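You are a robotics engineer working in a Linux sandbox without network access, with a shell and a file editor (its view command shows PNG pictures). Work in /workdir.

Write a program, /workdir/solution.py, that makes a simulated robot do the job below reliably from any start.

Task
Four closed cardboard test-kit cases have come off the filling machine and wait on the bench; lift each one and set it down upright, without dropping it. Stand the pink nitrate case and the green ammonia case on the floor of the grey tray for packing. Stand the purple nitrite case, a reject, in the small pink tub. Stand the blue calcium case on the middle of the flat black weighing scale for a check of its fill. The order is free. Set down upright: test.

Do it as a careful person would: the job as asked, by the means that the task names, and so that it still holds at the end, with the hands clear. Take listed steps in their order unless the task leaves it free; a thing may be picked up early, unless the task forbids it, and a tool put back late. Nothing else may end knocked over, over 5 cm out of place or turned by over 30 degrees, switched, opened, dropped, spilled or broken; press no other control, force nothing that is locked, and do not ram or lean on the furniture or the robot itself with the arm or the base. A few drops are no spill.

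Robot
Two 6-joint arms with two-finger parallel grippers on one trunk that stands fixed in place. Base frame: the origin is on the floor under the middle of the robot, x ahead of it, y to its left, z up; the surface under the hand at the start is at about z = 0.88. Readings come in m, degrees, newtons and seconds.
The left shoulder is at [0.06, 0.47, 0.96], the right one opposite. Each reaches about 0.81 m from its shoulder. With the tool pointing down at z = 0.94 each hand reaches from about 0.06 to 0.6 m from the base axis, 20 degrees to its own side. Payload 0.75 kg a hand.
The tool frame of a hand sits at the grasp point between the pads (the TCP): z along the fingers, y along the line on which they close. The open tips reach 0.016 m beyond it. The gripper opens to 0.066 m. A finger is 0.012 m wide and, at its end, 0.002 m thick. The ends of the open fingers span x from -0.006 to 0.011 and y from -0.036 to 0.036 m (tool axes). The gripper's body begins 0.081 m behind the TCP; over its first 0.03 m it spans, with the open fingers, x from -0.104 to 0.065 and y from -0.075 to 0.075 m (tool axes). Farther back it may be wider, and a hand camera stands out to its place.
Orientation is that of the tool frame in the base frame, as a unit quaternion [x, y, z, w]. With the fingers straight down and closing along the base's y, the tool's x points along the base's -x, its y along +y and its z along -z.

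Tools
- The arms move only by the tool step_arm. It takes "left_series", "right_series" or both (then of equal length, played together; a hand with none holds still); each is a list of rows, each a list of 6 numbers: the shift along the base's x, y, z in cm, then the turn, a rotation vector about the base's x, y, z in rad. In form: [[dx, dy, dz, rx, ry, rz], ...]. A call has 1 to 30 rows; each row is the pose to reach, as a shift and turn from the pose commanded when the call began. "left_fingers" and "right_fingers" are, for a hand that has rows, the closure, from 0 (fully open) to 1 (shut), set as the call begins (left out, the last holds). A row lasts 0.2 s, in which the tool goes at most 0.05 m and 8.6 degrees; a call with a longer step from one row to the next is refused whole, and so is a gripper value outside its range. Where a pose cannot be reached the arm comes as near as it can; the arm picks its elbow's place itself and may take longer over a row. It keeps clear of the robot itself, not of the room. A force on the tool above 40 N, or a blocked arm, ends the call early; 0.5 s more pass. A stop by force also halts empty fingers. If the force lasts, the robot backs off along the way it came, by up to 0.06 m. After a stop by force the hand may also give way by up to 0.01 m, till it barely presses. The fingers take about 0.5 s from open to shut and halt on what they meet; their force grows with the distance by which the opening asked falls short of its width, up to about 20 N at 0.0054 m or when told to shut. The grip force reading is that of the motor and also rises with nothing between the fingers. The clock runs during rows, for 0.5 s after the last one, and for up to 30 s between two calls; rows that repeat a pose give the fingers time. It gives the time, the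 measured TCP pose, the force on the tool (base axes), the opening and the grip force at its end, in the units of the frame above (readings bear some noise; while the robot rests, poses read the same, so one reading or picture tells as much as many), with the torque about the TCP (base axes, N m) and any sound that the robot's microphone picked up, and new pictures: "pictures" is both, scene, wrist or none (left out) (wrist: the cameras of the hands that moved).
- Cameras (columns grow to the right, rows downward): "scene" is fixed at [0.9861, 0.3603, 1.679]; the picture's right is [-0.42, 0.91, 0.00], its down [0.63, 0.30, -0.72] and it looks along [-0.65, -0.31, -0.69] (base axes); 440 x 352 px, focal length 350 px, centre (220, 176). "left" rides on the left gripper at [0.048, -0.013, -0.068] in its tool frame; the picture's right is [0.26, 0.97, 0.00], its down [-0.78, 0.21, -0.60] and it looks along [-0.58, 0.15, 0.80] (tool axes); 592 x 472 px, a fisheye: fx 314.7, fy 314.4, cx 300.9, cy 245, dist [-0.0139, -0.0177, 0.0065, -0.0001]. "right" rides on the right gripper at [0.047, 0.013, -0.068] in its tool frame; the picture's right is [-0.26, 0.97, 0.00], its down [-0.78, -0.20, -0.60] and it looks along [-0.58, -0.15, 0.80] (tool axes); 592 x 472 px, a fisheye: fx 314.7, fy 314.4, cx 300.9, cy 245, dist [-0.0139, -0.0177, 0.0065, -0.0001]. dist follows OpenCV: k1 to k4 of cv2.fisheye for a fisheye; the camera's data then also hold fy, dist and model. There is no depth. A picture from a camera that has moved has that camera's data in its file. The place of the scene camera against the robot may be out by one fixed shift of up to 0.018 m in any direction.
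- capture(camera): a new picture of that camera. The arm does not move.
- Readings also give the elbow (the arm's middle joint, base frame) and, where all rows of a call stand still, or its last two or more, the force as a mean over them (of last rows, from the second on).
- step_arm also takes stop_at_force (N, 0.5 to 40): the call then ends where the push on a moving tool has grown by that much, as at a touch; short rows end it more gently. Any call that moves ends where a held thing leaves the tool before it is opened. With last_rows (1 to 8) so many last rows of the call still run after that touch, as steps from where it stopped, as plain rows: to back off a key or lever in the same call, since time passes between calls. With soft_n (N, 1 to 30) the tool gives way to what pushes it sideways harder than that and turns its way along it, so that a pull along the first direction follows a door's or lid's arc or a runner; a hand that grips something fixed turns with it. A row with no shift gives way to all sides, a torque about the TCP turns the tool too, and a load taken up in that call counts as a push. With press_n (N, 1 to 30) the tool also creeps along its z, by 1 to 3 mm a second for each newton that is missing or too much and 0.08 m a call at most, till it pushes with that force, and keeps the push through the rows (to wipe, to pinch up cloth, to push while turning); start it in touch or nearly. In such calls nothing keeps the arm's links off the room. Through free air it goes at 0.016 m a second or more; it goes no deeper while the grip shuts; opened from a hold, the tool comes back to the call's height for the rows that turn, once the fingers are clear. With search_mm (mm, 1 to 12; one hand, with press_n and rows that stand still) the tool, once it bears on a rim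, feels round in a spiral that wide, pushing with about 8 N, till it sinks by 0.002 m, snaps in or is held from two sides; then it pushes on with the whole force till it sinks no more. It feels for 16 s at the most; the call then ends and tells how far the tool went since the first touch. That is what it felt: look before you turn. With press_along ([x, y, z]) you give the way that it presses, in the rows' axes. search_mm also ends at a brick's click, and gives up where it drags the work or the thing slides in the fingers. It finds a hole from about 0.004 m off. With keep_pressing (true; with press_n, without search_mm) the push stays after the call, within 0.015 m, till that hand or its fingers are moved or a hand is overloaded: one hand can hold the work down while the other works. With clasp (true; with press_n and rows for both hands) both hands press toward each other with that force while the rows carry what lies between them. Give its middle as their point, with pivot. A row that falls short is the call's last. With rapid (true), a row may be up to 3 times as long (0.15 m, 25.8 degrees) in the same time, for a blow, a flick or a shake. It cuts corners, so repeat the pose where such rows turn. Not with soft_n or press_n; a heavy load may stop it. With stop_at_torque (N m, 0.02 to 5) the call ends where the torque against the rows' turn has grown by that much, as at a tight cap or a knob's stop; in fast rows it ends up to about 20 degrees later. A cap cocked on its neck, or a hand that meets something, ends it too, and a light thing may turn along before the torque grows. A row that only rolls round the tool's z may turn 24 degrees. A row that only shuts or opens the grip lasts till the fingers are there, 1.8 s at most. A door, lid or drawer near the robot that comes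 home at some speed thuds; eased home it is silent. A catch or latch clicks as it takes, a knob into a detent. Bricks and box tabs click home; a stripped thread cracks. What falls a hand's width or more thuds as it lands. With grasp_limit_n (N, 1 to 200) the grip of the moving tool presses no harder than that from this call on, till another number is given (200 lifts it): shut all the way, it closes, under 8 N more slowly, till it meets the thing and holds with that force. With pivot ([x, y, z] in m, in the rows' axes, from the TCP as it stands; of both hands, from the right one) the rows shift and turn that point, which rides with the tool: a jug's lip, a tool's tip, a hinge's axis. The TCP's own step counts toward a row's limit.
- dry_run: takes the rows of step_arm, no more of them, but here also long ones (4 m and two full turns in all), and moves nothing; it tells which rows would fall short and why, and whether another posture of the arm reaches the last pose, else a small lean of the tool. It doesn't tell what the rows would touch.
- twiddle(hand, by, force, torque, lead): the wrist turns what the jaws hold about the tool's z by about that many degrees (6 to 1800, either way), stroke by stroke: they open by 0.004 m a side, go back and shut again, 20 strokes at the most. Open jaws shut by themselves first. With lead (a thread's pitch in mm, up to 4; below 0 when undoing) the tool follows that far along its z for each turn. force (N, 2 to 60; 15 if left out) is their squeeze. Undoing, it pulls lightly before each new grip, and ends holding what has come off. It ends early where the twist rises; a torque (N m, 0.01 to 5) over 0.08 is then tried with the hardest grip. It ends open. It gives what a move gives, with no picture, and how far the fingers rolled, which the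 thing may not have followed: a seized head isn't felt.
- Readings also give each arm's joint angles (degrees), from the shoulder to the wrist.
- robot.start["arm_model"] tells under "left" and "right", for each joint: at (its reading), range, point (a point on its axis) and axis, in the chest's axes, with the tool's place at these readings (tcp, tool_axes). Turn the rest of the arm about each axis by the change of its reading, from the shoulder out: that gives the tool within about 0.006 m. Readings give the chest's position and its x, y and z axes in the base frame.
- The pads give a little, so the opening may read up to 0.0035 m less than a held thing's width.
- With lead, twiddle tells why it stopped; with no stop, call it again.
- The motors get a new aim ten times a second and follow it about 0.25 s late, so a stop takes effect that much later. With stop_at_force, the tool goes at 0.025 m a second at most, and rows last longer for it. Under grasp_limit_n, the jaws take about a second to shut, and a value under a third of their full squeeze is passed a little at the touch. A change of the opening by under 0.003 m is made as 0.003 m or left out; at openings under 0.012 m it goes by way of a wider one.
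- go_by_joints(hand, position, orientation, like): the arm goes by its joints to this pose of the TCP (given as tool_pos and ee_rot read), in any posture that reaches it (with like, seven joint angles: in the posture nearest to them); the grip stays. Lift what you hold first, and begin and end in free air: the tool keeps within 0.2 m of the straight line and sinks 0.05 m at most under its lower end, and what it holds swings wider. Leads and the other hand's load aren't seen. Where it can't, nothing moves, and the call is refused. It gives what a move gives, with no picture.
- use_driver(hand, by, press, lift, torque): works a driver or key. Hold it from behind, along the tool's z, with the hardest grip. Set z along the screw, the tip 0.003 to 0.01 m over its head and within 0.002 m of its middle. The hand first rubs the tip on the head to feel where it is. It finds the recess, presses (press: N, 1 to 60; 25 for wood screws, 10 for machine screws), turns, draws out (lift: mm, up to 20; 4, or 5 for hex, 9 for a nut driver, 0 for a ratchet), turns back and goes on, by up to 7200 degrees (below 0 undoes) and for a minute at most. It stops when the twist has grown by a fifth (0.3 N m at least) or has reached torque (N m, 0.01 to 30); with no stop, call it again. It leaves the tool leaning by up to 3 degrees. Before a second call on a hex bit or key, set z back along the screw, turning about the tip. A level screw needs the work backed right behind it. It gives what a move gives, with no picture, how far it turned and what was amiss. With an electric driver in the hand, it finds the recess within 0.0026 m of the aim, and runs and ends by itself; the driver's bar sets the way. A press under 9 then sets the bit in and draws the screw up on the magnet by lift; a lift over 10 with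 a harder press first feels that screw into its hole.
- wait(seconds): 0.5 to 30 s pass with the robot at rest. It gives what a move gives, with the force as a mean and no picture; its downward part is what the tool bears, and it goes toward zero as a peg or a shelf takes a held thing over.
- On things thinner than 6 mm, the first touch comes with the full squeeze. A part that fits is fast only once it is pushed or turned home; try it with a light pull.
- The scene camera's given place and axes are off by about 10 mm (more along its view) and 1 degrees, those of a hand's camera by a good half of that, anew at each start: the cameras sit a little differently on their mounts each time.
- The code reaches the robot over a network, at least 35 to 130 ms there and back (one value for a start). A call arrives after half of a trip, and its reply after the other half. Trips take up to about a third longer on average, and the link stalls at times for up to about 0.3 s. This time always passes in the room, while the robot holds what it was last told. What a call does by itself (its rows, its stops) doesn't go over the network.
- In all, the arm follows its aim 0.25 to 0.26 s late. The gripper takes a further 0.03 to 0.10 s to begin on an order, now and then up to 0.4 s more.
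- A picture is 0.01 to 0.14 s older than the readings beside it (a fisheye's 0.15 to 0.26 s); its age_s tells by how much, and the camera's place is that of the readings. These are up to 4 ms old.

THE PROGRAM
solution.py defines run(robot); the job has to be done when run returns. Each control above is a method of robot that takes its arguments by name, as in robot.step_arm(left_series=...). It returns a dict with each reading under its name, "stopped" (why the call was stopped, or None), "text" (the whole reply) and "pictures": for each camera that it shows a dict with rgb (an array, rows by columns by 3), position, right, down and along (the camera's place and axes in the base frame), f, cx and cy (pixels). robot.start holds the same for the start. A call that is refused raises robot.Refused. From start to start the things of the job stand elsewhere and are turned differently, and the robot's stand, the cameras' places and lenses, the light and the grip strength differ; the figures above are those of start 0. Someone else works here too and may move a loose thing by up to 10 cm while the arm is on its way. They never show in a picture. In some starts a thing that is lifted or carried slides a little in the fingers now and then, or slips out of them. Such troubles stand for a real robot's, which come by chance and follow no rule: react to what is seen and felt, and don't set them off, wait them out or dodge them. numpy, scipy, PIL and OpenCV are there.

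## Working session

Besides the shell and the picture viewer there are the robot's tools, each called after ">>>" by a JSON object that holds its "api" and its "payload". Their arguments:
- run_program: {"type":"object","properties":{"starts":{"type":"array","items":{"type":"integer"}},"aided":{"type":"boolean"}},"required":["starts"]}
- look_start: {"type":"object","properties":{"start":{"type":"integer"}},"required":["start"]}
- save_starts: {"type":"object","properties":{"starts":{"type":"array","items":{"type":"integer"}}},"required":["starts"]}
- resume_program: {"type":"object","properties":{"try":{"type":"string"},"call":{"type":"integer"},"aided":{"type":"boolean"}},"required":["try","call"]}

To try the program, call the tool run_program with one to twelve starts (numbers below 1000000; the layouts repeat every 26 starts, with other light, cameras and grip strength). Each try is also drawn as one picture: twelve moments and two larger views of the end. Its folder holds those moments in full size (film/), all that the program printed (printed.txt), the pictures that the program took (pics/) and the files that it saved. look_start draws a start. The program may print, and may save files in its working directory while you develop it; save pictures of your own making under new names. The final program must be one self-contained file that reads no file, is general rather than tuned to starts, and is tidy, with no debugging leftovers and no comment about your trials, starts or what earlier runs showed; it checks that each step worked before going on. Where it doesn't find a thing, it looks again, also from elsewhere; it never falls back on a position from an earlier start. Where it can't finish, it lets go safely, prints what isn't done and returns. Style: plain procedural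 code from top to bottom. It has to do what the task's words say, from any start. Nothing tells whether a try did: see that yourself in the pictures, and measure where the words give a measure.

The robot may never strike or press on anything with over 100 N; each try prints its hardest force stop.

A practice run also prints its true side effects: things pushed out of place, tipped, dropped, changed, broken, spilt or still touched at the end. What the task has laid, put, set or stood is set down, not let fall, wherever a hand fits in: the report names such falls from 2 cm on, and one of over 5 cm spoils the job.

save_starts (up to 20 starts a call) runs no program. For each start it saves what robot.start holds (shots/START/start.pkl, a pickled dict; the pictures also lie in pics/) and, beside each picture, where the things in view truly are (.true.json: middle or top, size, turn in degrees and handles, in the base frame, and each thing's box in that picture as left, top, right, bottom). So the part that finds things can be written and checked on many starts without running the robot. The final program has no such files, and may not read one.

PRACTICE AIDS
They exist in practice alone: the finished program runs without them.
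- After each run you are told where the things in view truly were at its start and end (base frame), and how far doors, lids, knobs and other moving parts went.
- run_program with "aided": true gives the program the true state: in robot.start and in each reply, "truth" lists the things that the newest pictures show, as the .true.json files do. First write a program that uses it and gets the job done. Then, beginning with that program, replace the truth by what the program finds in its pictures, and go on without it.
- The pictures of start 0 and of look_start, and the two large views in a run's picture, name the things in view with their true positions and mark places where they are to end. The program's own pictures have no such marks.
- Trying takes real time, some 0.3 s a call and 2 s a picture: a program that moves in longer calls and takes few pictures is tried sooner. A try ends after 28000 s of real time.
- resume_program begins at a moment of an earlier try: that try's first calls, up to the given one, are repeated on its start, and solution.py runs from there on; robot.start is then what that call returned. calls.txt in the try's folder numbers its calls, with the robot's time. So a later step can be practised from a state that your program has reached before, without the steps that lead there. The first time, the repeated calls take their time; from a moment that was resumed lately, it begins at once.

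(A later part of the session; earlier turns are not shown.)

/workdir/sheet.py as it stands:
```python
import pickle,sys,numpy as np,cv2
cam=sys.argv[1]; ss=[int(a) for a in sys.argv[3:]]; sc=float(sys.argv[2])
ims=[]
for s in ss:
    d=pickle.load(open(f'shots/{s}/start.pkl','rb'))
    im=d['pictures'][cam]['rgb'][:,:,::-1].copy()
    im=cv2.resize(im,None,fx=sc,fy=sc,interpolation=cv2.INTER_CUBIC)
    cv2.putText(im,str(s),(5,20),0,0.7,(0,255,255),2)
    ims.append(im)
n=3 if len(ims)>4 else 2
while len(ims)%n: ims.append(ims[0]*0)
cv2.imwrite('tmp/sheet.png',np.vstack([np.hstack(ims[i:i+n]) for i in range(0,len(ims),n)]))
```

View /workdir/tmp/s1.png

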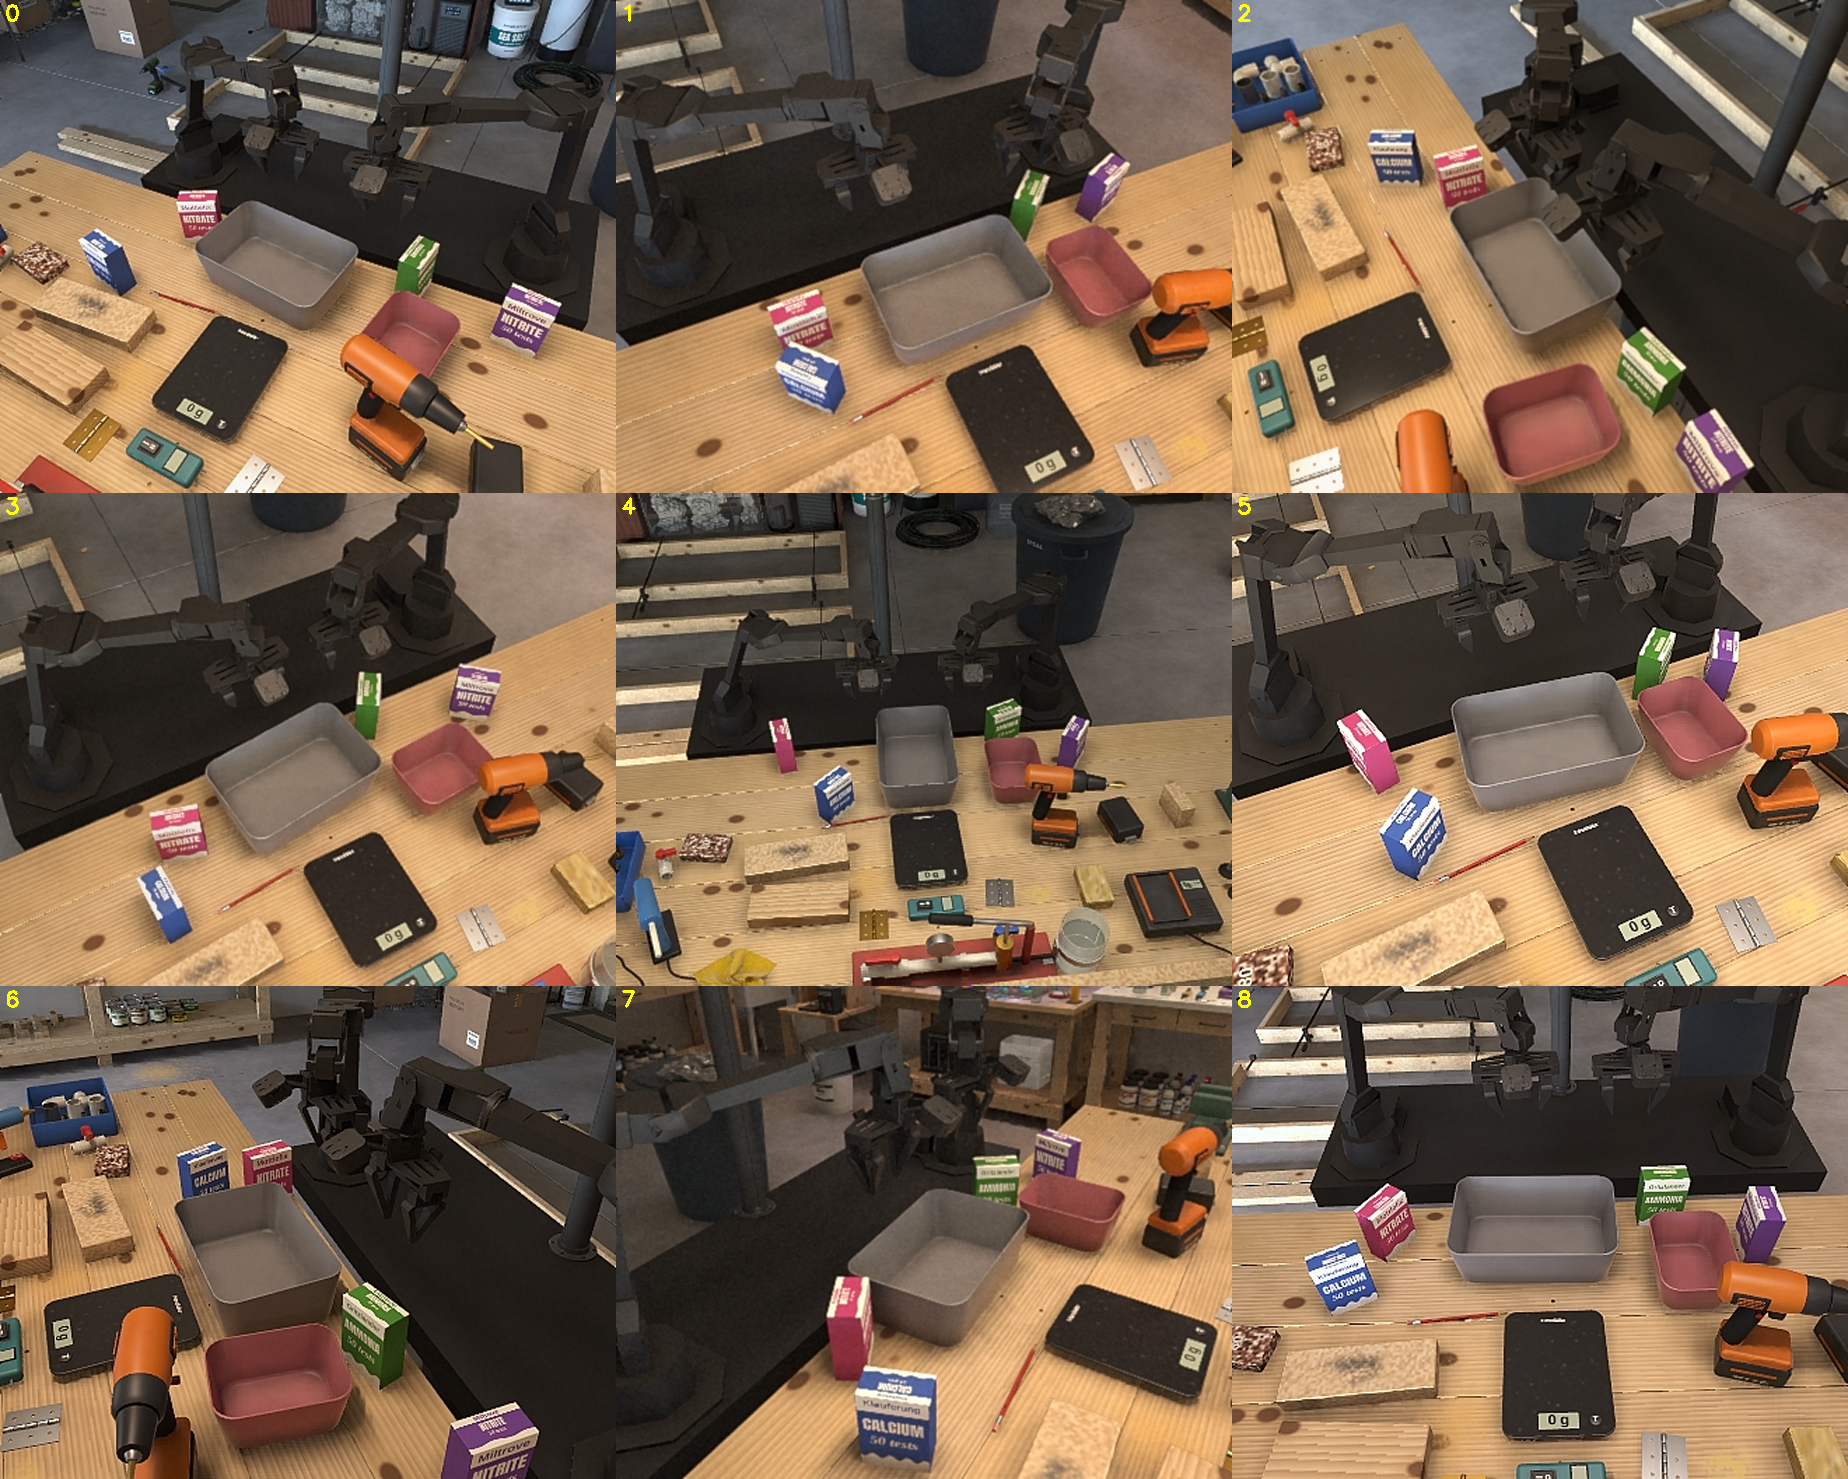

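View /workdir/tmp/sheet.png

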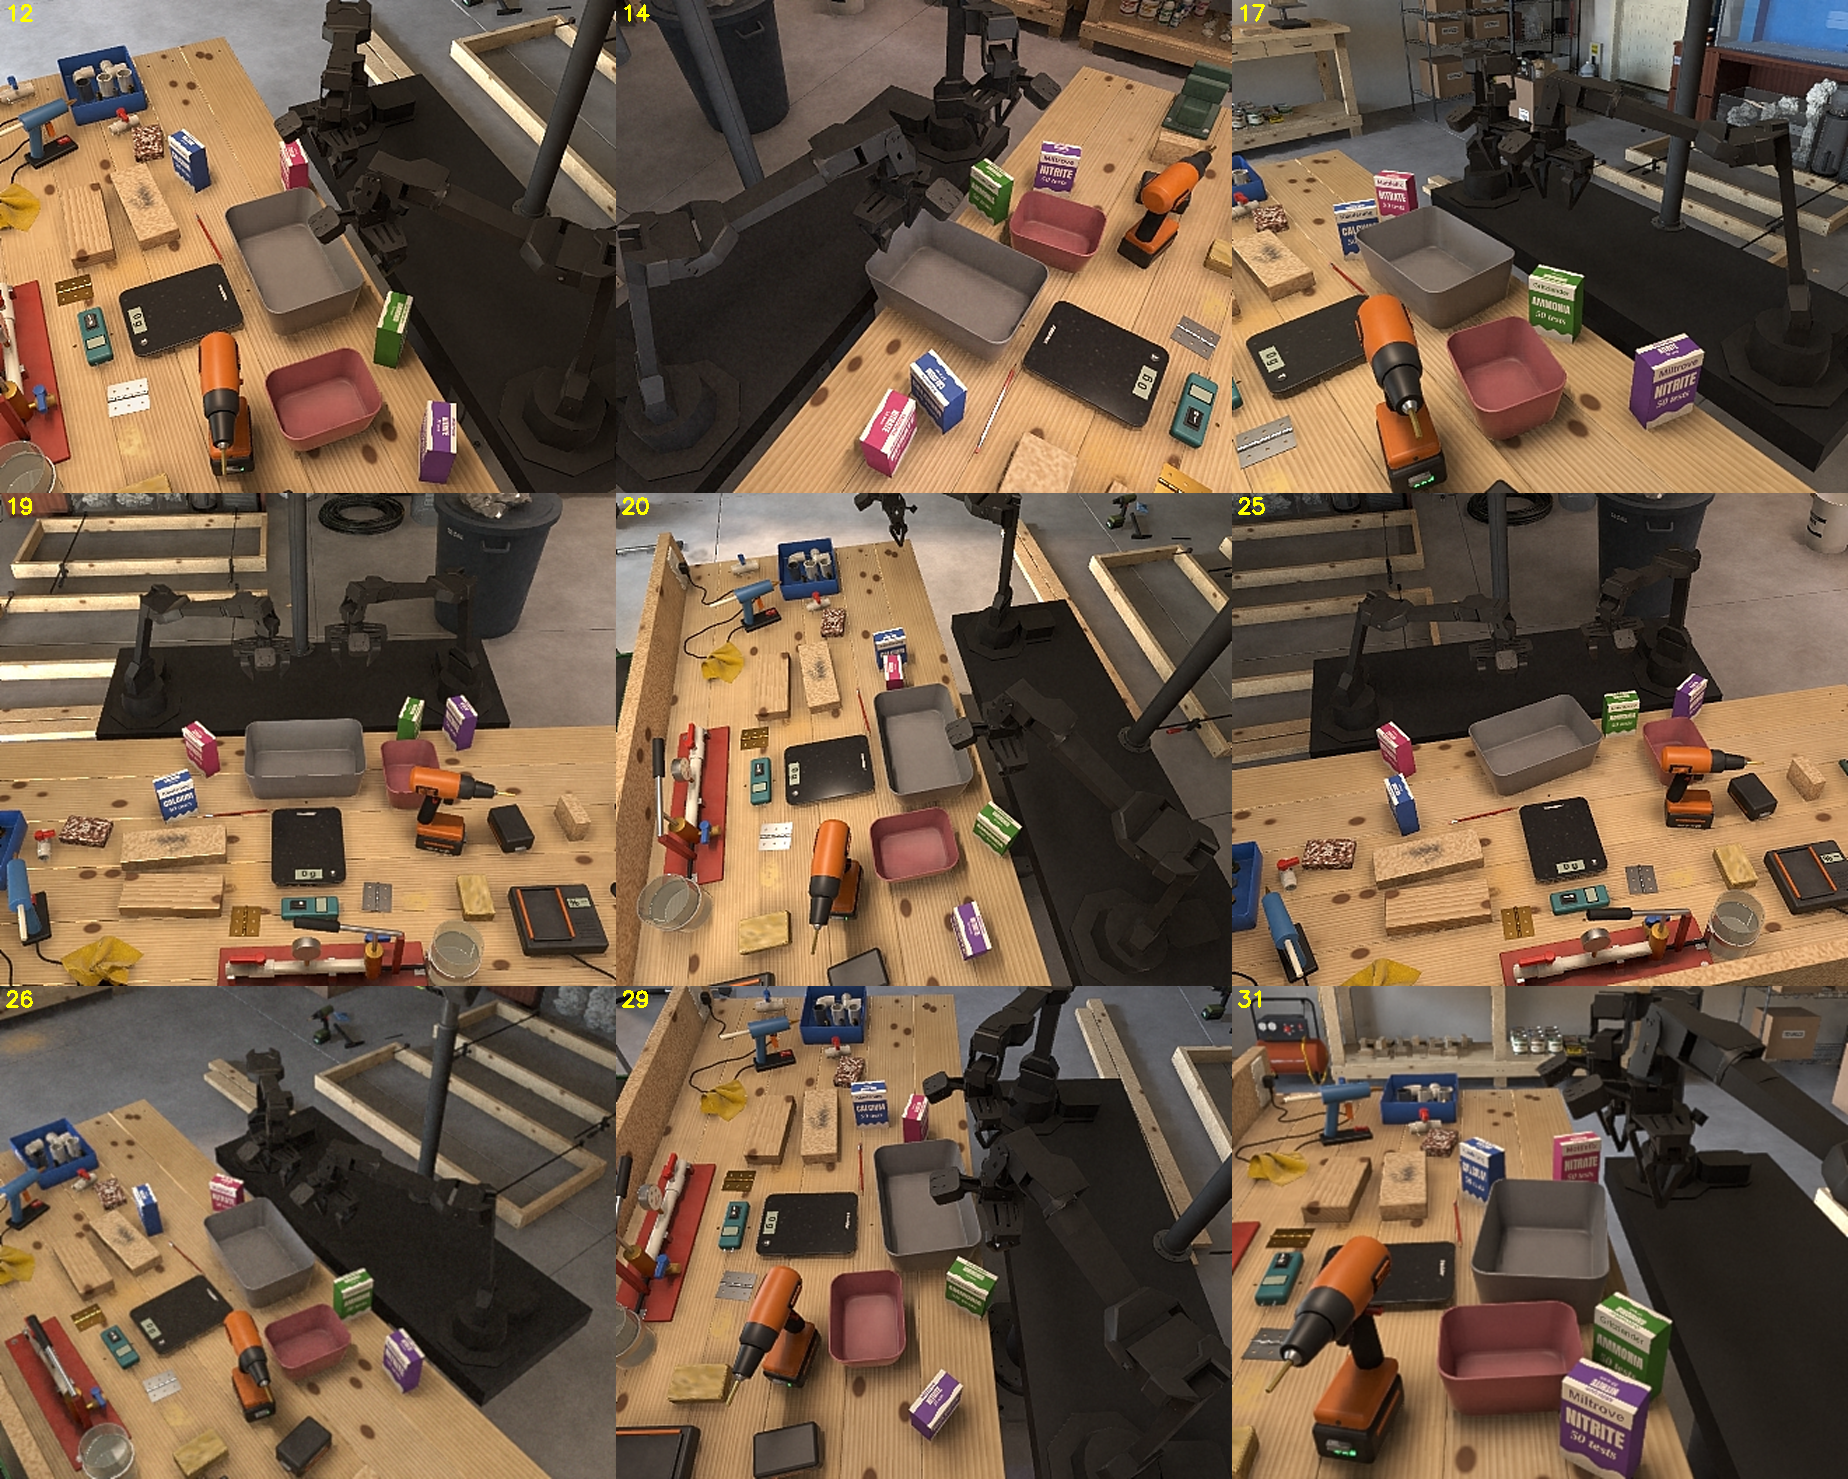

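```bash
cd /workdir; python3 sheet.py left 1.0 0 1 2 3 4 5 ; cp tmp/sheet.png tmp/s1.png; python3 sheet.py right 1.0 0 1 2 3 4 20; python3 - <<'E'
import json,glob
seen={}
for f in sorted(glob.glob('shots/*/pics/*.true.json')):
    for o in json.load(open(f))['things']:
        if 'size' in o: seen.setdefault((o['name'],'top' in o),set()).add((tuple(o['size']),tuple(o.get('foot_top_z',[]))))
for k,v in seen.items(): print(k,v)
for s in (2,3,8):
  print([o for o in json.load(open(f'shots/{s}/pics/000_scene.true.json'))['things'] if 'scale' in o['name']])
import pickle
for s in range(0,40,4):
    d=pickle.load(open(f'shots/{s}/start.pkl','rb'))
    for c in('left','right'):
        p=d['pictures'][c]; print(s,c,p['f'],p['fy'],p['cx'],p['cy'],p['dist'],p['rgb'].shape, d['chest position'], d['arm_model'][c]['point'][1])
E
```

```text
('nitrate test kit', False) {((0.085, 0.045, 0.12), (0.88, 1.0))}
('grey tray', True) {((0.24, 0.14), ())}
('ammonia test kit', False) {((0.085, 0.045, 0.12), (0.88, 1.0))}
('nitrite test kit', False) {((0.085, 0.045, 0.12), (0.88, 1.0))}
('pink tub', True) {((0.12, 0.08), ())}
('calcium test kit', False) {((0.085, 0.045, 0.12), (0.88, 1.0))}
('bench scale pan', True) {((0.146, 0.14), ())}
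('grey tray', False) {((0.3, 0.2, 0.1), (0.88, 0.98))}
('pink tub', False) {((0.18, 0.14, 0.08), (0.88, 0.96))}
('pencil', False) {((0.172, 0.008, 0.008), (0.88, 0.888))}
('drill driver', False) {((0.066, 0.137, 0.18), (0.93, 1.11))}
('drill battery', False) {((0.072, 0.108, 0.05), (0.88, 0.93))}
('bench scale', False) {((0.17, 0.22, 0.018), (0.88, 0.898))}
('hose barb', False) {((0.028, 0.024, 0.041), (0.884, 0.925))}
('plastic pipe coupling', False) {((0.038, 0.038, 0.05), (0.884, 0.934))}
('sanding block', False) {((0.07, 0.11, 0.026), (0.88, 0.906))}
('spare ball valve', False) {((0.03, 0.075, 0.043), (0.88, 0.923))}
[{'name': 'bench scale pan', 'top': [0.622, 0.0, 0.898], 'size': [0.146, 0.14], 'yaw': 90.0}, {'name': 'bench scale', 'centre': [0.64, 0.0, 0.889], 'size': [0.17, 0.22, 0.018], 'yaw': 90.0, 'tilt': 0, 'foot_top_z': [0.88, 0.898], 'box': [47, 208, 156, 301]}]
[{'name': 'bench scale pan', 'top': [0.622, -0.05, 0.898], 'size': [0.146, 0.14], 'yaw': 90.0}, {'name': 'bench scale', 'centre': [0.64, -0.05, 0.889], 'size': [0.17, 0.22, 0.018], 'yaw': 90.0, 'tilt': 0, 'foot_top_z': [0.88, 0.898], 'box': [217, 242, 313, 339]}]
[{'name': 'bench scale pan', 'top': [0.672, -0.05, 0.898], 'size': [0.146, 0.14], 'yaw': 90.0}]
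0 left 314.7 314.4 300.9 245.0 [-0.0139 -0.0177  0.0065 -0.0001] (472, 592, 3) [-0.0001, -0.0002, 0.9601] [0.06, 0.47, 0.0]
0 right 314.7 314.4 300.9 245.0 [-0.0139 -0.0177  0.0065 -0.0001] (472, 592, 3) [-0.0001, -0.0002, 0.9601] [0.06, -0.47, 0.0]
4 left 314.7 314.4 300.9 245.0 [-0.0139 -0.0177  0.0065 -0.0001] (472, 592, 3) [-0.0001, -0.0001, 0.96] [0.06, 0.47, 0.0]
4 right 314.7 314.4 300.9 245.0 [-0.0139 -0.0177  0.0065 -0.0001] (472, 592, 3) [-0.0001, -0.0001, 0.96] [0.06, -0.47, 0.0]
8 left 314.7 314.4 300.9 245.0 [-0.0139 -0.0177  0.0065 -0.0001] (472, 592, 3) [-0.0, -0.0, 0.9601] [0.06, 0.47, 0.0]
8 right 314.7 314.4 300.9 245.0 [-0.0139 -0.0177  0.0065 -0.0001] (472, 592, 3) [-0.0, -0.0, 0.9601] [0.06, -0.47, 0.0]
12 left 314.7 314.4 300.9 245.0 [-0.0139 -0.0177  0.0065 -0.0001] (472, 592, 3) [-0.0, -0.0, 0.96] [0.06, 0.47, 0.0]
12 right 314.7 314.4 300.9 245.0 [-0.0139 -0.0177  0.0065 -0.0001] (472, 592, 3) [-0.0, -0.0, 0.96] [0.06, -0.47, 0.0]
16 left 314.7 314.4 300.9 245.0 [-0.0139 -0.0177  0.0065 -0.0001] (472, 592, 3) [0.0001, 0.0001, 0.96] [0.06, 0.47, 0.0]
16 right 314.7 314.4 300.9 245.0 [-0.0139 -0.0177  0.0065 -0.0001] (472, 592, 3) [0.0001, 0.0001, 0.96] [0.06, -0.47, 0.0]
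20 left 314.7 314.4 300.9 245.0 [-0.0139 -0.0177  0.0065 -0.0001] (472, 592, 3) [-0.0, -0.0001, 0.9601] [0.06, 0.47, 0.0]
20 right 314.7 314.4 300.9 245.0 [-0.0139 -0.0177  0.0065 -0.0001] (472, 592, 3) [-0.0, -0.0001, 0.9601] [0.06, -0.47, 0.0]
24 left 314.7 314.4 300.9 245.0 [-0.0139 -0.0177  0.0065 -0.0001] (472, 592, 3) [-0.0, 0.0002, 0.9599] [0.06, 0.47, 0.0]
24 right 314.7 314.4 300.9 245.0 [-0.0139 -0.0177  0.0065 -0.0001] (472, 592, 3) [-0.0, 0.0002, 0.9599] [0.06, -0.47, 0.0]
28 left 314.7 314.4 300.9 245.0 [-0.0139 -0.0177  0.0065 -0.0001] (472, 592, 3) [-0.0001, -0.0001, 0.9603] [0.06, 0.47, 0.0]
28 right 314.7 314.4 300.9 245.0 [-0.0139 -0.0177  0.0065 -0.0001] (472, 592, 3) [-0.0001, -0.0001, 0.9603] [0.06, -0.47, 0.0]
32 left 314.7 314.4 300.9 245.0 [-0.0139 -0.0177  0.0065 -0.0001] (472, 592, 3) [-0.0002, 0.0001, 0.9599] [0.06, 0.47, 0.0]
32 right 314.7 314.4 300.9 245.0 [-0.0139 -0.0177  0.0065 -0.0001] (472, 592, 3) [-0.0002, 0.0001, 0.9599] [0.06, -0.47, 0.0]
36 left 314.7 314.4 300.9 245.0 [-0.0139 -0.0177  0.0065 -0.0001] (472, 592, 3) [0.0001, 0.0, 0.9598] [0.06, 0.47, 0.0]
36 right 314.7 314.4 300.9 245.0 [-0.0139 -0.0177  0.0065 -0.0001] (472, 592, 3) [0.0001, 0.0, 0.9598] [0.06, -0.47, 0.0]
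```

View /workdir/tmp/s1.png

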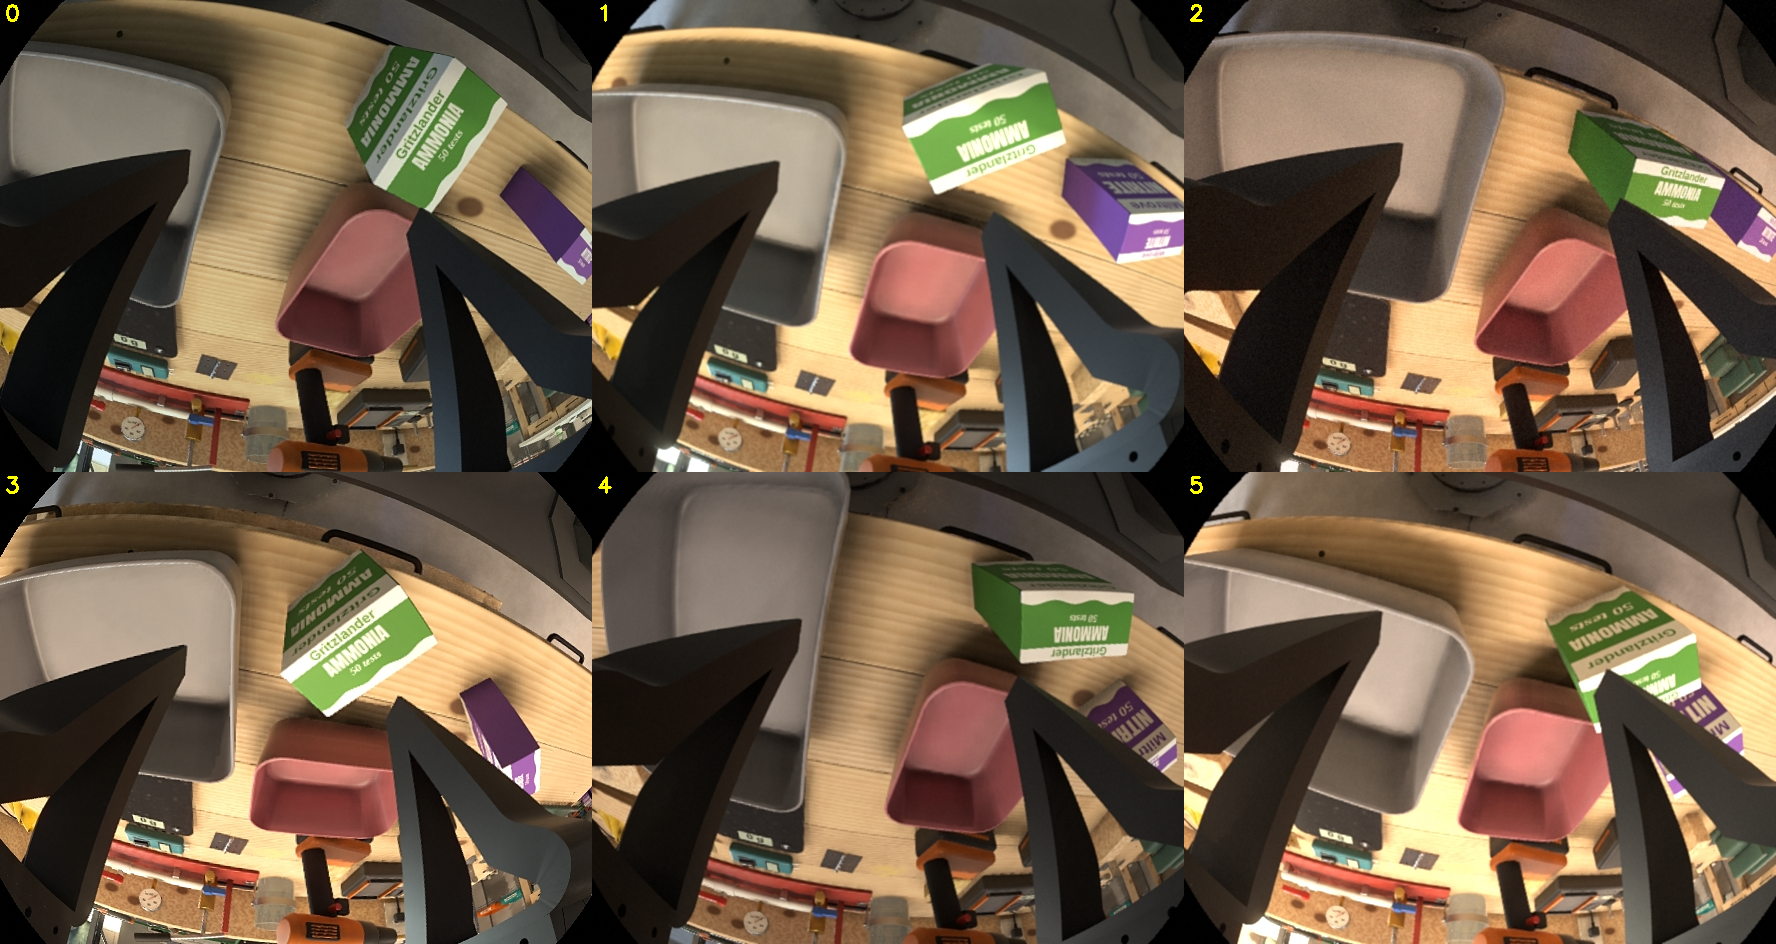

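View /workdir/tmp/sheet.png

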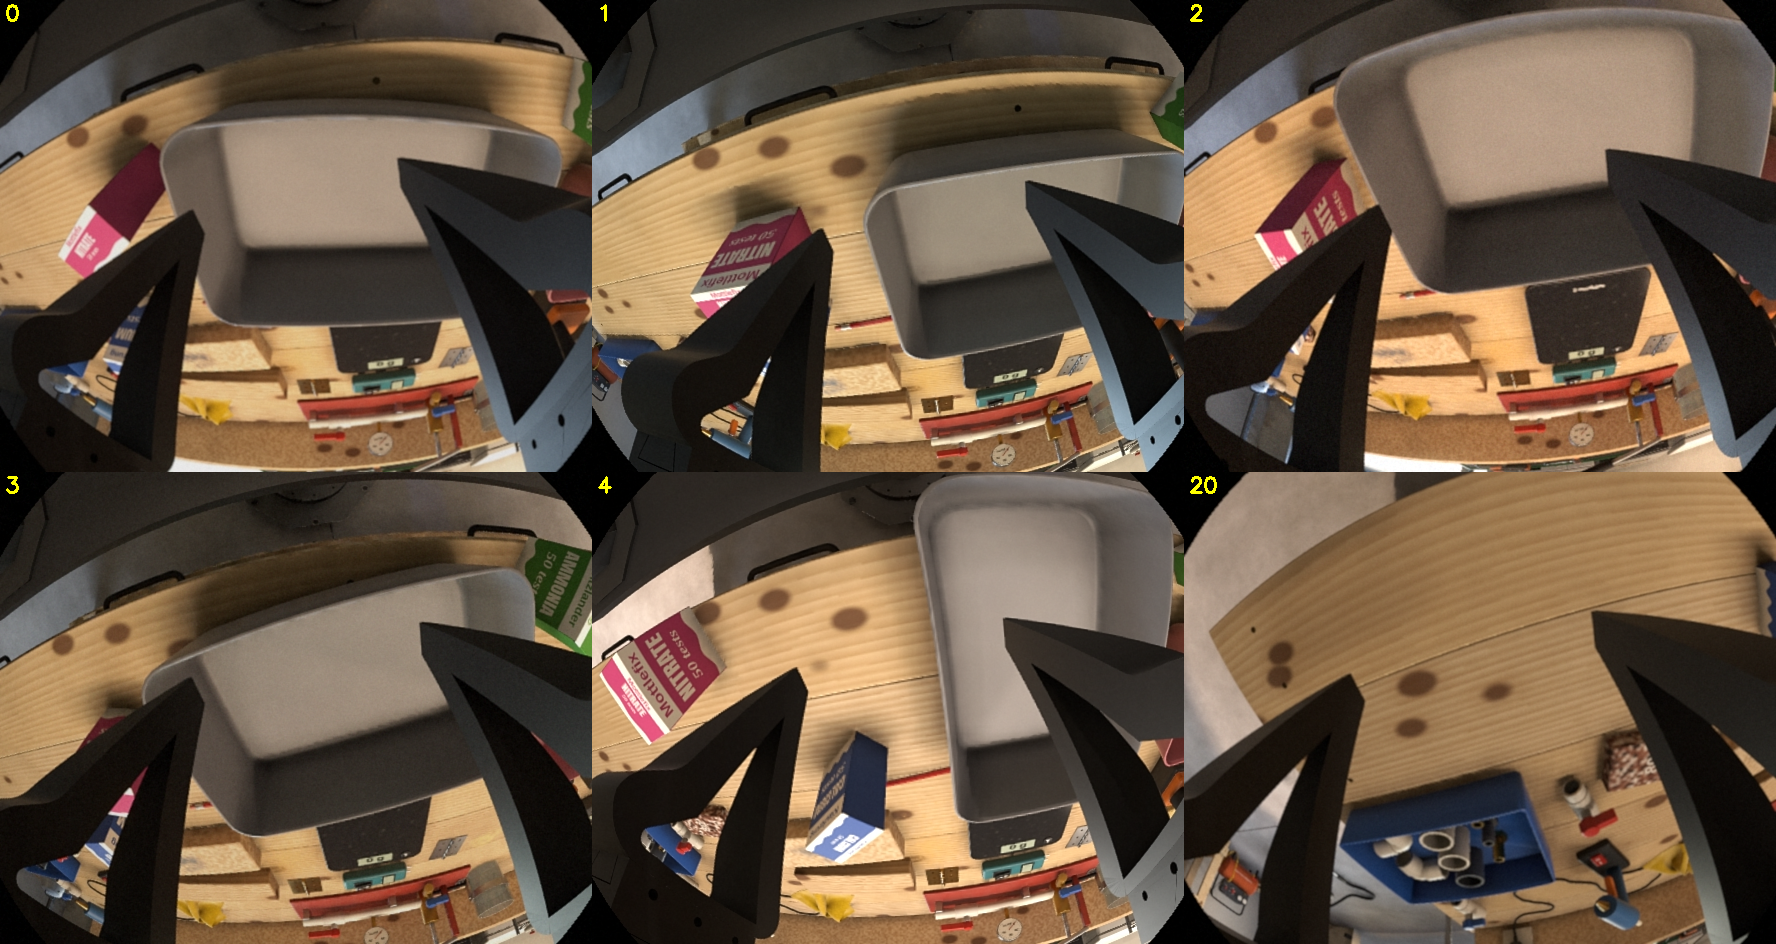

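```bash
cd /workdir; mkdir -p dev; cat > dev/base.py <<'E'
import pickle
import numpy as np
from scipy.spatial.transform import Rotation as Rot

LOG = []
def rz(a): return Rot.from_rotvec([0, 0, a]).as_matrix()
def tool(heading, lean):
    h, a = np.radians(heading), np.radians(lean)
    return rz(h) @ Rot.from_rotvec([0, -a, 0]).as_matrix() @ np.diag([-1., 1, -1])
class S: pass
def note(tag, r):
    S.r = {**S.r, **r}
    LOG.append((tag, r))
    return r
def pose(h): return np.array(S.r[h + '_tool_pos']), Rot.from_quat(S.r[h + '_ee_rot']).as_matrix()
def move(robot, h, p, R, step=0.03, turn=6, hold=1, tag='', **kw):
    p0, R0 = pose(h)
    d = np.array(p) - p0
    w = Rot.from_matrix(R @ R0.T).as_rotvec()
    n = int(max(1, np.ceil(np.linalg.norm(d) / step), np.ceil(np.degrees(np.linalg.norm(w)) / turn)))
    n = min(n, 30 - hold)
    rows = [list(d * 100 * k / n) + list(w * k / n) for k in range(1, n + 1)]
    rows += [rows[-1]] * hold
    r = note(tag, robot.step_arm(**{h + '_series': rows}, **kw))
    p1, R1 = pose(h)
    print(f"{tag} {h} t={r['clock']:.1f} n={n} err mm {np.round((p1-p)*1000,1)} deg {np.round(np.degrees(Rot.from_matrix(R1@R.T).as_rotvec()),1)} F {r[h+'_wrist_force']} q {r[h+'_joint angles']} w {r[h+'_width']} {r['stopped']}")
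    return r
def save():
    pickle.dump(LOG, open('log.pkl', 'wb'))
E
cat > dev/e1.py <<'E'
def run(robot):
    S.r = dict(robot.start); LOG.append(('start', robot.start))
    try:
        r = move(robot, 'left', [0.30, 0.25, 1.17], tool(-30, 0), tag='up'); print(r['text']); print(r.keys())
        move(robot, 'right', [0.30, -0.25, 1.17], tool(30, 0), tag='up')
        for h, s in (('left', 1), ('right', -1)):
            for (x, y, z, hd, ln) in [(0.25,0.30,1.17,-20,0),(0.25,0.40,1.2,0,-10),(0.30,0.2,1.2,-50,0),(0.36,0.28,1.15,-20,0),(0.3,0.3,1.17,40,0),(0.3,0.3,1.17,-60,20),(0.38,0.1,1.13,-50,30),(0.46,0.1,1.15,-42,40),(0.3,0.35,1.17,-20,0)]:
                p, R = [x, y*s, z], tool(hd*s, ln)
                move(robot, h, p, R, tag='a')
                move(robot, h, p, R, tag='b')
                move(robot, h, p, R, tag='c', hold=2, pictures='wrist')
        # look at the right gripper with the left camera
        move(robot, 'right', [0.36, -0.10, 1.15], tool(0, 0), tag='g')
        move(robot, 'left', [0.33, 0.14, 1.22], tool(-90, 45), tag='g', hold=3, pictures='both')
        move(robot, 'right', [0.36, -0.10, 1.15], tool(90, 0), tag='g', hold=3)
        note('g', robot.capture(camera='left'))
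        move(robot, 'right', [0.36, -0.10, 1.15], tool(-45, 0), tag='g', hold=3)
        r = note('g', robot.capture(camera='left')); print(r.keys(), r['text'])
        p0, R0 = pose('right')
        r = robot.dry_run(right_series=[list((np.array([0.62,0.05,1.0])-p0)*100)+list(Rot.from_matrix(tool(43,60)@R0.T).as_rotvec())]); print(r)
    finally:
        save()
E
cat dev/base.py dev/e1.py > solution.py
```

```text
(no output)
```

>>> {"api": "run_program", "payload": {"starts": [0], "aided": true}}

```text
start 0: the program ran to its end; ended at 96 s after 63 calls; force stops 0; side effects: none; picture: runs/003_start0/film.png
truly, at the start (base frame, m): nitrate test kit middle [0.338, -0.251, 0.94], turned 117.0 degrees; grey tray top [0.388, -0.024, 0.883], turned -98.0 degrees; ammonia test kit middle [0.294, 0.249, 0.94], turned 170.0 degrees; nitrite test kit middle [0.329, 0.466, 0.94], turned 81.0 degrees; pink tub top [0.462, 0.285, 0.883], turned -11.0 degrees; calcium test kit middle [0.544, -0.343, 0.94], turned -102.0 degrees; bench scale pan top [0.622, 0.0, 0.898], turned 90.0 degrees; grey tray middle [0.388, -0.024, 0.93], turned -98.0 degrees; pink tub middle [0.462, 0.285, 0.92], turned -11.0 degrees; drill driver direction switch middle [0.622, 0.288, 1.044], slid to -0.005 (shut -0.005, open 0.005); pencil middle [0.53, -0.17, 0.884], turned 95.0 degrees; drill driver middle [0.628, 0.294, 1.02], turned -15.0 degrees; drill driver trigger middle [0.634, 0.314, 1.033], slid to -0.0 (shut 0.0, open 0.008); assembly bench second drawer middle [0.445, 0.245, 0.768], slid to 0.0 (shut 0.0, open 0.34); drill battery middle [0.633, 0.312, 0.905], turned -15.0 degrees; drill driver chuck middle [0.652, 0.382, 1.08], turned to 0.0 degrees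 (shut 0.0, open 360.0)
truly, at the end (base frame, m): nitrate test kit middle [0.338, -0.251, 0.94], turned 117.0 degrees; grey tray top [0.388, -0.024, 0.883], turned -98.0 degrees; ammonia test kit middle [0.294, 0.249, 0.94], turned 170.0 degrees; nitrite test kit middle [0.329, 0.466, 0.94], turned 81.0 degrees; pink tub top [0.462, 0.285, 0.883], turned -11.0 degrees; calcium test kit middle [0.544, -0.343, 0.94], turned -102.0 degrees; bench scale pan top [0.622, 0.0, 0.898], turned 90.0 degrees; grey tray middle [0.388, -0.024, 0.93], turned -98.0 degrees; pencil middle [0.53, -0.17, 0.884], turned 95.0 degrees; pink tub middle [0.462, 0.285, 0.92], turned -11.0 degrees; drill driver middle [0.628, 0.294, 1.02], turned -15.0 degrees; bench scale middle [0.64, 0.0, 0.889], turned 90.0 degrees; drill driver chuck middle [0.652, 0.382, 1.08], turned to 0.0 degrees (shut 0.0, open 360.0); stand brace middle [0.64, -0.31, 0.899], turned 94.0 degrees
truly, parts that move: drill driver direction switch slides from -5 (shut) to 5 (open) mm: -5 at the start, -5 to -5 on the way, -5 at the end; drill driver trigger slides from 0 (shut) to 8 (open) mm: -0 at the start, -0 to -0 on the way, -0 at the end; assembly bench second drawer slides from 0 (shut) to 340 (open) mm: 0 at the start, 0 to 0 on the way, 0 at the end; drill driver chuck turns from 0 (shut) to 360 (open) degrees: 0 at the start, 0 to 0 on the way, 0 at the end; assembly bench third drawer slides from 0 (shut) to 340 (open) mm: 0 at the start, 0 to 0 on the way, 0 at the end; drill driver battery release button slides from 0 (shut) to 4 (open) mm: -0 at the start, -0 to -0 on the way, -0 at the end; bench scale tare button slides from 0 (shut) to 2 (open) mm: -0 at the start, -0 to -0 on the way, -0 at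 the end
4.3 n=15 err mm [-3.  -9.2 -8.3] deg [ -0.5  -0.3 -62.9] F [7.9, 9.2, 9.3] q [50.7, 35.3, 0.0, 20.1, -0.4, 125.1, 23.3] w 0.066 None
g right t=96.0 n=13 err mm [-5.8 -9.2 -0.8] deg [-0.5 -0.8 47.9] F [-9.0, -11.4, -8.2] q [51.1, 35.7, 0.0, 17.4, -0.9, 126.4, 47.6] w 0.066 None
dict_keys(['stopped', 'text', 'taken', 'truth', 'pictures']) taken
{'stopped': None, 'text': 'every row is in reach', 'every row is in reach': '', 'truth': [{'name': 'nitrate test kit', 'centre': [0.338, -0.251, 0.94], 'size': [0.085, 0.045, 0.12], 'yaw': 117.0, 'tilt': 0, 'foot_top_z': [0.88, 1.0]}, {'name': 'grey tray', 'top': [0.388, -0.024, 0.883], 'size': [0.24, 0.14], 'yaw': -98.0}, {'name': 'ammonia test kit', 'centre': [0.294, 0.249, 0.94], 'size': [0.085, 0.045, 0.12], 'yaw': 170.0, 'tilt': 0, 'foot_top_z': [0.88, 1.0]}, {'name': 'nitrite test kit', 'centre': [0.329, 0.466, 0.94], 'size': [0.085, 0.045, 0.12], 'yaw': 81.0, 'tilt': 0, 'foot_top_z': [0.88, 1.0]}, {'name': 'pink tub', 'top': [0.462, 0.285, 0.883], 'size': [0.12, 0.08], 'yaw': -11.0}, {'name': 'calcium test kit', 'centre': [0.544, -0.343, 0.94], 'size': [0.085, 0.045, 0.12], 'yaw': -102.0, 'tilt': 0, 'foot_top_z': [0.88, 1.0]}, {'name': 'bench scale pan', 'top': [0.622, 0.0, 0.898], 'size': [0.146, 0.14], 'yaw': 90.0}, {'name': 'grey tray', 'centre': [0.388, -0.024, 0.93], 'size': [0.3, 0.2, 0.1], 'yaw': -98.0, 'tilt': 0, 'foot_top_z': [0.88, 0.98]}, {'name': 'pencil', 'centre': [0.53, -0.17, 0.884], 'size': [0.172, 0.008, 0.008], 'yaw': 95.0, 'tilt': 0, 'foot_top_z': [0.88, 0.888]}, {'name': 'pink tub', 'centre': [0.462, 0.285, 0.92], 'size': [0.18, 0.14, 0.08], 'yaw': -11.0, 'tilt': 0, 'foot_top_z': [0.88, 0.96]}, {'name': 'drill driver', 'centre': [0.628, 0.294, 1.02], 'size': [0.066, 0.137, 0.18], 'yaw': -15.0, 'tilt':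 180, 'foot_top_z': [0.93, 1.11]}, {'name': 'bench scale', 'centre': [0.64, 0.0, 0.889], 'size': [0.17, 0.22, 0.018], 'yaw': 90.0, 'tilt': 0, 'foot_top_z': [0.88, 0.898]}, {'name': 'assembly bench third drawer', 'centre': [0.445, -0.245, 0.768], 'handles': [[0.242, -0.245, 0.783]], 'moves': 'slides', 'axis': [-1.0, 0.0, 0.0], 'now': 0.0, 'shut_open': [0.0, 0.34]}, {'name': 'drill driver chuck', 'centre': [0.652, 0.382, 1.08], 'moves': 'turns', 'axis': [0.26, 0.97, 0.0], 'pivot': [0.647, 0.362, 1.08], 'now': 0.0, 'shut_open': [0.0, 360.0]}, {'name': 'stand brace', 'centre': [0.64, -0.31, 0.899], 'size': [0.24, 0.089, 0.038], 'yaw': 94.0, 'tilt': 0, 'foot_top_z': [0.88, 0.918]}], 'pictures': {}}
```

```bash
cd /workdir; ls runs runs/003_start0; ls runs/003_start0/pics | head -5; cut -c1-210 runs/003_start0/printed.txt | sed -n '1,48p'; tail -n 8 runs/003_start0/printed.txt | cut -c1-200; head -5 runs/003_start0/calls.txt | cut -c1-200
```

```text
runs:
003_start0

runs/003_start0:
calls.txt
film
film.png
log.pkl
pics
printed.txt
solution.py
000_left.json
000_left.png
000_right.json
000_right.png
000_scene.json
up left t=1.8 n=5 err mm [ 3.5 -5.2 -5.8] deg [0.7 1.5 0.3] F [3.0, -4.0, -4.1] q [42.5, -0.8, 0.0, 70.7, 0.5, 111.7, 13.0] w 0.066 None
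clock: 1.8
left_tool_pos: [0.3035, 0.2448, 1.1642]
left_ee_rot: [0.256, 0.967, 0.003, -0.014]
left_wrist_force: [3.0, -4.0, -4.1]
left_ft_torque: [-0.13, -0.32, 0.07]
left_width: 0.066
left_gripper_force: 0.1
left_joint angles: [42.5, -0.8, 0.0, 70.7, 0.5, 111.7, 13.0]
left_elbow: [0.1011, 0.433, 1.2608]
right_tool_pos: [0.2823, -0.0653, 1.0932]
right_ee_rot: [-0.001, 1.0, -0.005, -0.003]
right_wrist_force: [0.4, 2.2, -0.2]
right_ft_torque: [-0.12, -0.04, -0.04]
right_width: 0.066
right_gripper_force: 0.1
right_joint angles: [61.2, 23.9, 0.0, 50.2, 0.1, 106.7, 61.1]
right_elbow: [0.1451, -0.3159, 1.21]
left joints allow a turn about the tool's z of: [180.0, -160.0]
chest position: [-0.0001, -0.0002, 0.9601]
chest axes: [[1.0, 0.0, 0.0], [0.0, 1.0, 0.0], [0.0, 0.0, 1.0]]
dict_keys(['stopped', 'text', 'clock', 'left_tool_pos', 'left_ee_rot', 'left_wrist_force', 'left_ft_torque', 'left_width', 'left_gripper_force', 'left_joint angles', 'left_elbow', 'right_tool_pos', 'right_ee_ro
up right t=4.0 n=7 err mm [5.1 3.  0.8] deg [ 0.3  1.1 -0.1] F [11.1, 11.1, 9.0] q [41.7, -1.0, 0.0, 69.6, 1.1, 112.1, 12.2] w 0.066 None
a left t=5.4 n=3 err mm [1.2 2.1 6. ] deg [-0.7 -0.6 -0.5] F [8.3, -8.9, 7.6] q [41.3, -16.4, 0.0, 84.6, 0.1, 110.9, 20.7] w 0.066 None
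b left t=6.4 n=1 err mm [-1.7  2.5  1. ] deg [-0.  -0.1 -0. ] F [5.2, -3.2, 4.8] q [41.7, -16.6, 0.0, 85.9, -0.1, 110.7, 21.7] w 0.066 None
c left t=7.6 n=1 err mm [-2.1  1.7  1.2] deg [-0.  -0.2  0.1] F [1.3, 0.4, 1.2] q [41.9, -16.6, 0.0, 85.9, -0.1, 110.7, 21.9] w 0.066 None
a left t=9.2 n=4 err mm [ 2.  -1.8 -3.6] deg [0.5 0.4 0.1] F [-1.0, -0.8, -9.1] q [17.9, -17.1, 0.0, 81.7, 3.3, 125.4, 19.7] w 0.066 None
b left t=10.2 n=1 err mm [ 2.1 -0.9 -1.8] deg [-0.2  0.2  0.2] F [1.8, -0.8, -7.2] q [17.1, -17.2, 0.0, 81.4, 3.9, 125.5, 19.3] w 0.066 None
c left t=11.4 n=1 err mm [ 0.4  0.  -0.3] deg [-0.1 -0.1  0. ] F [3.7, -0.3, -3.2] q [17.2, -17.5, 0.0, 81.4, 3.7, 125.7, 19.1] w 0.066 None
a left t=14.0 n=9 err mm [-4.6  2.   6.6] deg [-0.8 -0.   0.1] F [-9.8, 12.1, -16.5] q [48.4, 7.6, 0.0, 50.9, 0.6, 120.9, -1.2] w 0.066 None
b left t=15.0 n=1 err mm [-1.1 -0.1  3. ] deg [-0.5 -0.3 -0.4] F [-0.4, -1.8, 7.5] q [48.4, 8.1, 0.0, 51.0, 0.2, 120.4, -2.0] w 0.066 None
c left t=16.2 n=1 err mm [ 1.3 -0.4 -1.3] deg [ 0.3 -0.1 -0.1] F [3.0, -1.5, 7.4] q [48.5, 8.5, 0.0, 51.3, -0.4, 120.3, -1.9] w 0.066 None
a left t=18.2 n=6 err mm [  3.4  -2.8 -10.1] deg [ 1.   1.3 -0.2] F [15.7, -10.2, 11.4] q [32.5, 3.4, 0.0, 70.5, -0.2, 107.9, 12.2] w 0.066 None
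b left t=19.2 n=1 err mm [-0.5  0.1 -0.8] deg [0.  0.1 0.2] F [11.3, -8.0, 7.3] q [32.3, 1.8, 0.0, 70.5, 0.1, 107.8, 12.5] w 0.066 None
c left t=20.4 n=1 err mm [-0.4  0.3 -0.6] deg [-0.1  0.1  0.2] F [3.6, -3.6, -1.5] q [32.2, 1.8, 0.0, 70.5, 0.2, 107.8, 12.5] w 0.066 None
a left t=23.2 n=10 err mm [ 2.3 -1.3  4.6] deg [ 1.8 -0.7 -0.4] F [10.9, -6.3, 8.6] q [36.5, -7.7, 0.0, 76.4, -2.0, 111.8, 75.3] w 0.066 None
b left t=24.2 n=1 err mm [-1.5  0.3  0.4] deg [ 0.6  0.1 -0.1] F [9.9, -8.7, 11.7] q [35.7, -8.8, 0.0, 78.4, -0.3, 110.8, 75.4] w 0.066 None
c left t=25.4 n=1 err mm [ 0.1  0.8 -0.6] deg [-0.2 -0.2  0.3] F [10.9, -8.5, 10.5] q [35.1, -9.1, 0.0, 78.9, 0.1, 110.0, 75.4] w 0.066 None
a left t=29.6 n=17 err mm [-0.6  1.1  1.6] deg [-0.1  2.6 -0.2] F [8.6, -5.3, 10.8] q [27.1, -19.3, 0.0, 90.3, 12.0, 94.2, -30.5] w 0.066 None
b left t=30.6 n=1 err mm [0.7 1.4 0.4] deg [-0.4  0.3 -0.2] F [10.5, -3.8, 9.5] q [27.5, -20.7, 0.0, 92.0, 11.0, 91.7, -30.6] w 0.066 None
c left t=31.9 n=1 err mm [-0.5 -0.3 -0.5] deg [ 0.1 -0.1 -0.2] F [8.9, -2.1, 7.1] q [28.5, -20.8, 0.0, 92.3, 10.2, 91.3, -30.0] w 0.066 None
a left t=34.3 n=8 err mm [-6.4  4.2 -0.8] deg [ 0.7 -0.9  0.2] F [-7.2, 9.4, -5.0] q [49.8, 5.1, 0.0, 75.6, -1.0, 69.4, -0.2] w 0.066 None
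b left t=35.2 n=1 err mm [-0.1 -1.8  0.7] deg [-0.3 -0.4  0.2] F [-9.9, 11.6, -10.3] q [49.2, 6.6, 0.0, 73.6, 0.2, 69.4, -0.6] w 0.066 None
c left t=36.4 n=1 err mm [ 0.4 -0.3 -0.4] deg [ 0.2  0.1 -0.2] F [-10.9, 10.9, -8.7] q [48.9, 6.8, 0.0, 73.2, 0.7, 70.1, -1.5] w 0.066 None
a left t=37.9 n=3 err mm [ 0.7 -1.1 -1. ] deg [ 0.1  0.5 -0.3] F [-10.3, 9.6, -6.8] q [42.9, 13.0, 0.0, 64.6, -0.2, 62.7, 0.7] w 0.066 None
b left t=38.8 n=1 err mm [ 3.1 -0.7 -0.4] deg [-0.  -0.3  0.4] F [6.2, -4.4, 7.6] q [42.9, 13.0, 0.0, 64.8, -1.0, 62.1, 1.2] w 0.066 None
c left t=40.0 n=1 err mm [ 1.8 -1.5 -2. ] deg [-0.1  0.2  0. ] F [6.5, -6.3, 5.5] q [42.9, 13.0, 0.0, 65.0, -0.5, 62.1, 1.0] w 0.066 None
a left t=42.8 n=10 err mm [ 1.6 -1.2  4.3] deg [-0.  -0.1 -0.1] F [11.4, -5.9, 7.7] q [26.7, -13.1, 0.0, 81.9, 0.0, 111.1, 6.4] w 0.066 None
b right t=85.1 n=1 err mm [-0.4 -1.8  0.8] deg [0.1 0.  0. ] F [9.9, 6.8, 9.0] q [26.2, -13.8, 0.0, 83.3, 0.1, 110.6, 6.2] w 0.066 None
c right t=86.3 n=1 err mm [-0.6 -1.9  0.5] deg [0.1 0.1 0. ] F [10.5, 4.1, 9.9] q [26.2, -13.8, 0.0, 83.4, 0.1, 110.6, 6.2] w 0.066 None
g right t=88.7 n=9 err mm [ -5.5 -16.1   0.4] deg [-0.3 -0.7  1.1] F [-13.1, -16.7, -13.9] q [50.5, 32.8, 0.0, 22.7, -0.8, 124.3, 48.9] w 0.066 None
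g left t=92.7 n=14 err mm [-0.9  1.7 -2.4] deg [-0.2  0.9  0.2] F [-10.0, 7.5, -10.3] q [34.6, -2.9, 0.0, 74.3, 36.4, 81.3, -51.4] w 0.066 None
g right t=94.3 n=15 err mm [-3.  -9.2 -8.3] deg [ -0.5  -0.3 -62.9] F [7.9, 9.2, 9.3] q [50.7, 35.3, 0.0, 20.1, -0.4, 125.1, 23.3] w 0.066 None
g right t=96.0 n=13 err mm [-5.8 -9.2 -0.8] deg [-0.5 -0.8 47.9] F [-9.0, -11.4, -8.2] q [51.1, 35.7, 0.0, 17.4, -0.9, 126.4, 47.6] w 0.066 None
dict_keys(['stopped', 'text', 'taken', 'truth', 'pictures']) taken
{'stopped': None, 'text': 'every row is in reach', 'every row is in reach': '', 'truth': [{'name': 'nitrate test kit', 'centre': [0.338, -0.251, 0.94], 'size': [0.085, 0.045, 0.12], 'yaw': 117.0, 'til
1 1.8 s step_arm
2 4.0 s step_arm
3 5.4 s step_arm
4 6.4 s step_arm
5 7.6 s step_arm
```

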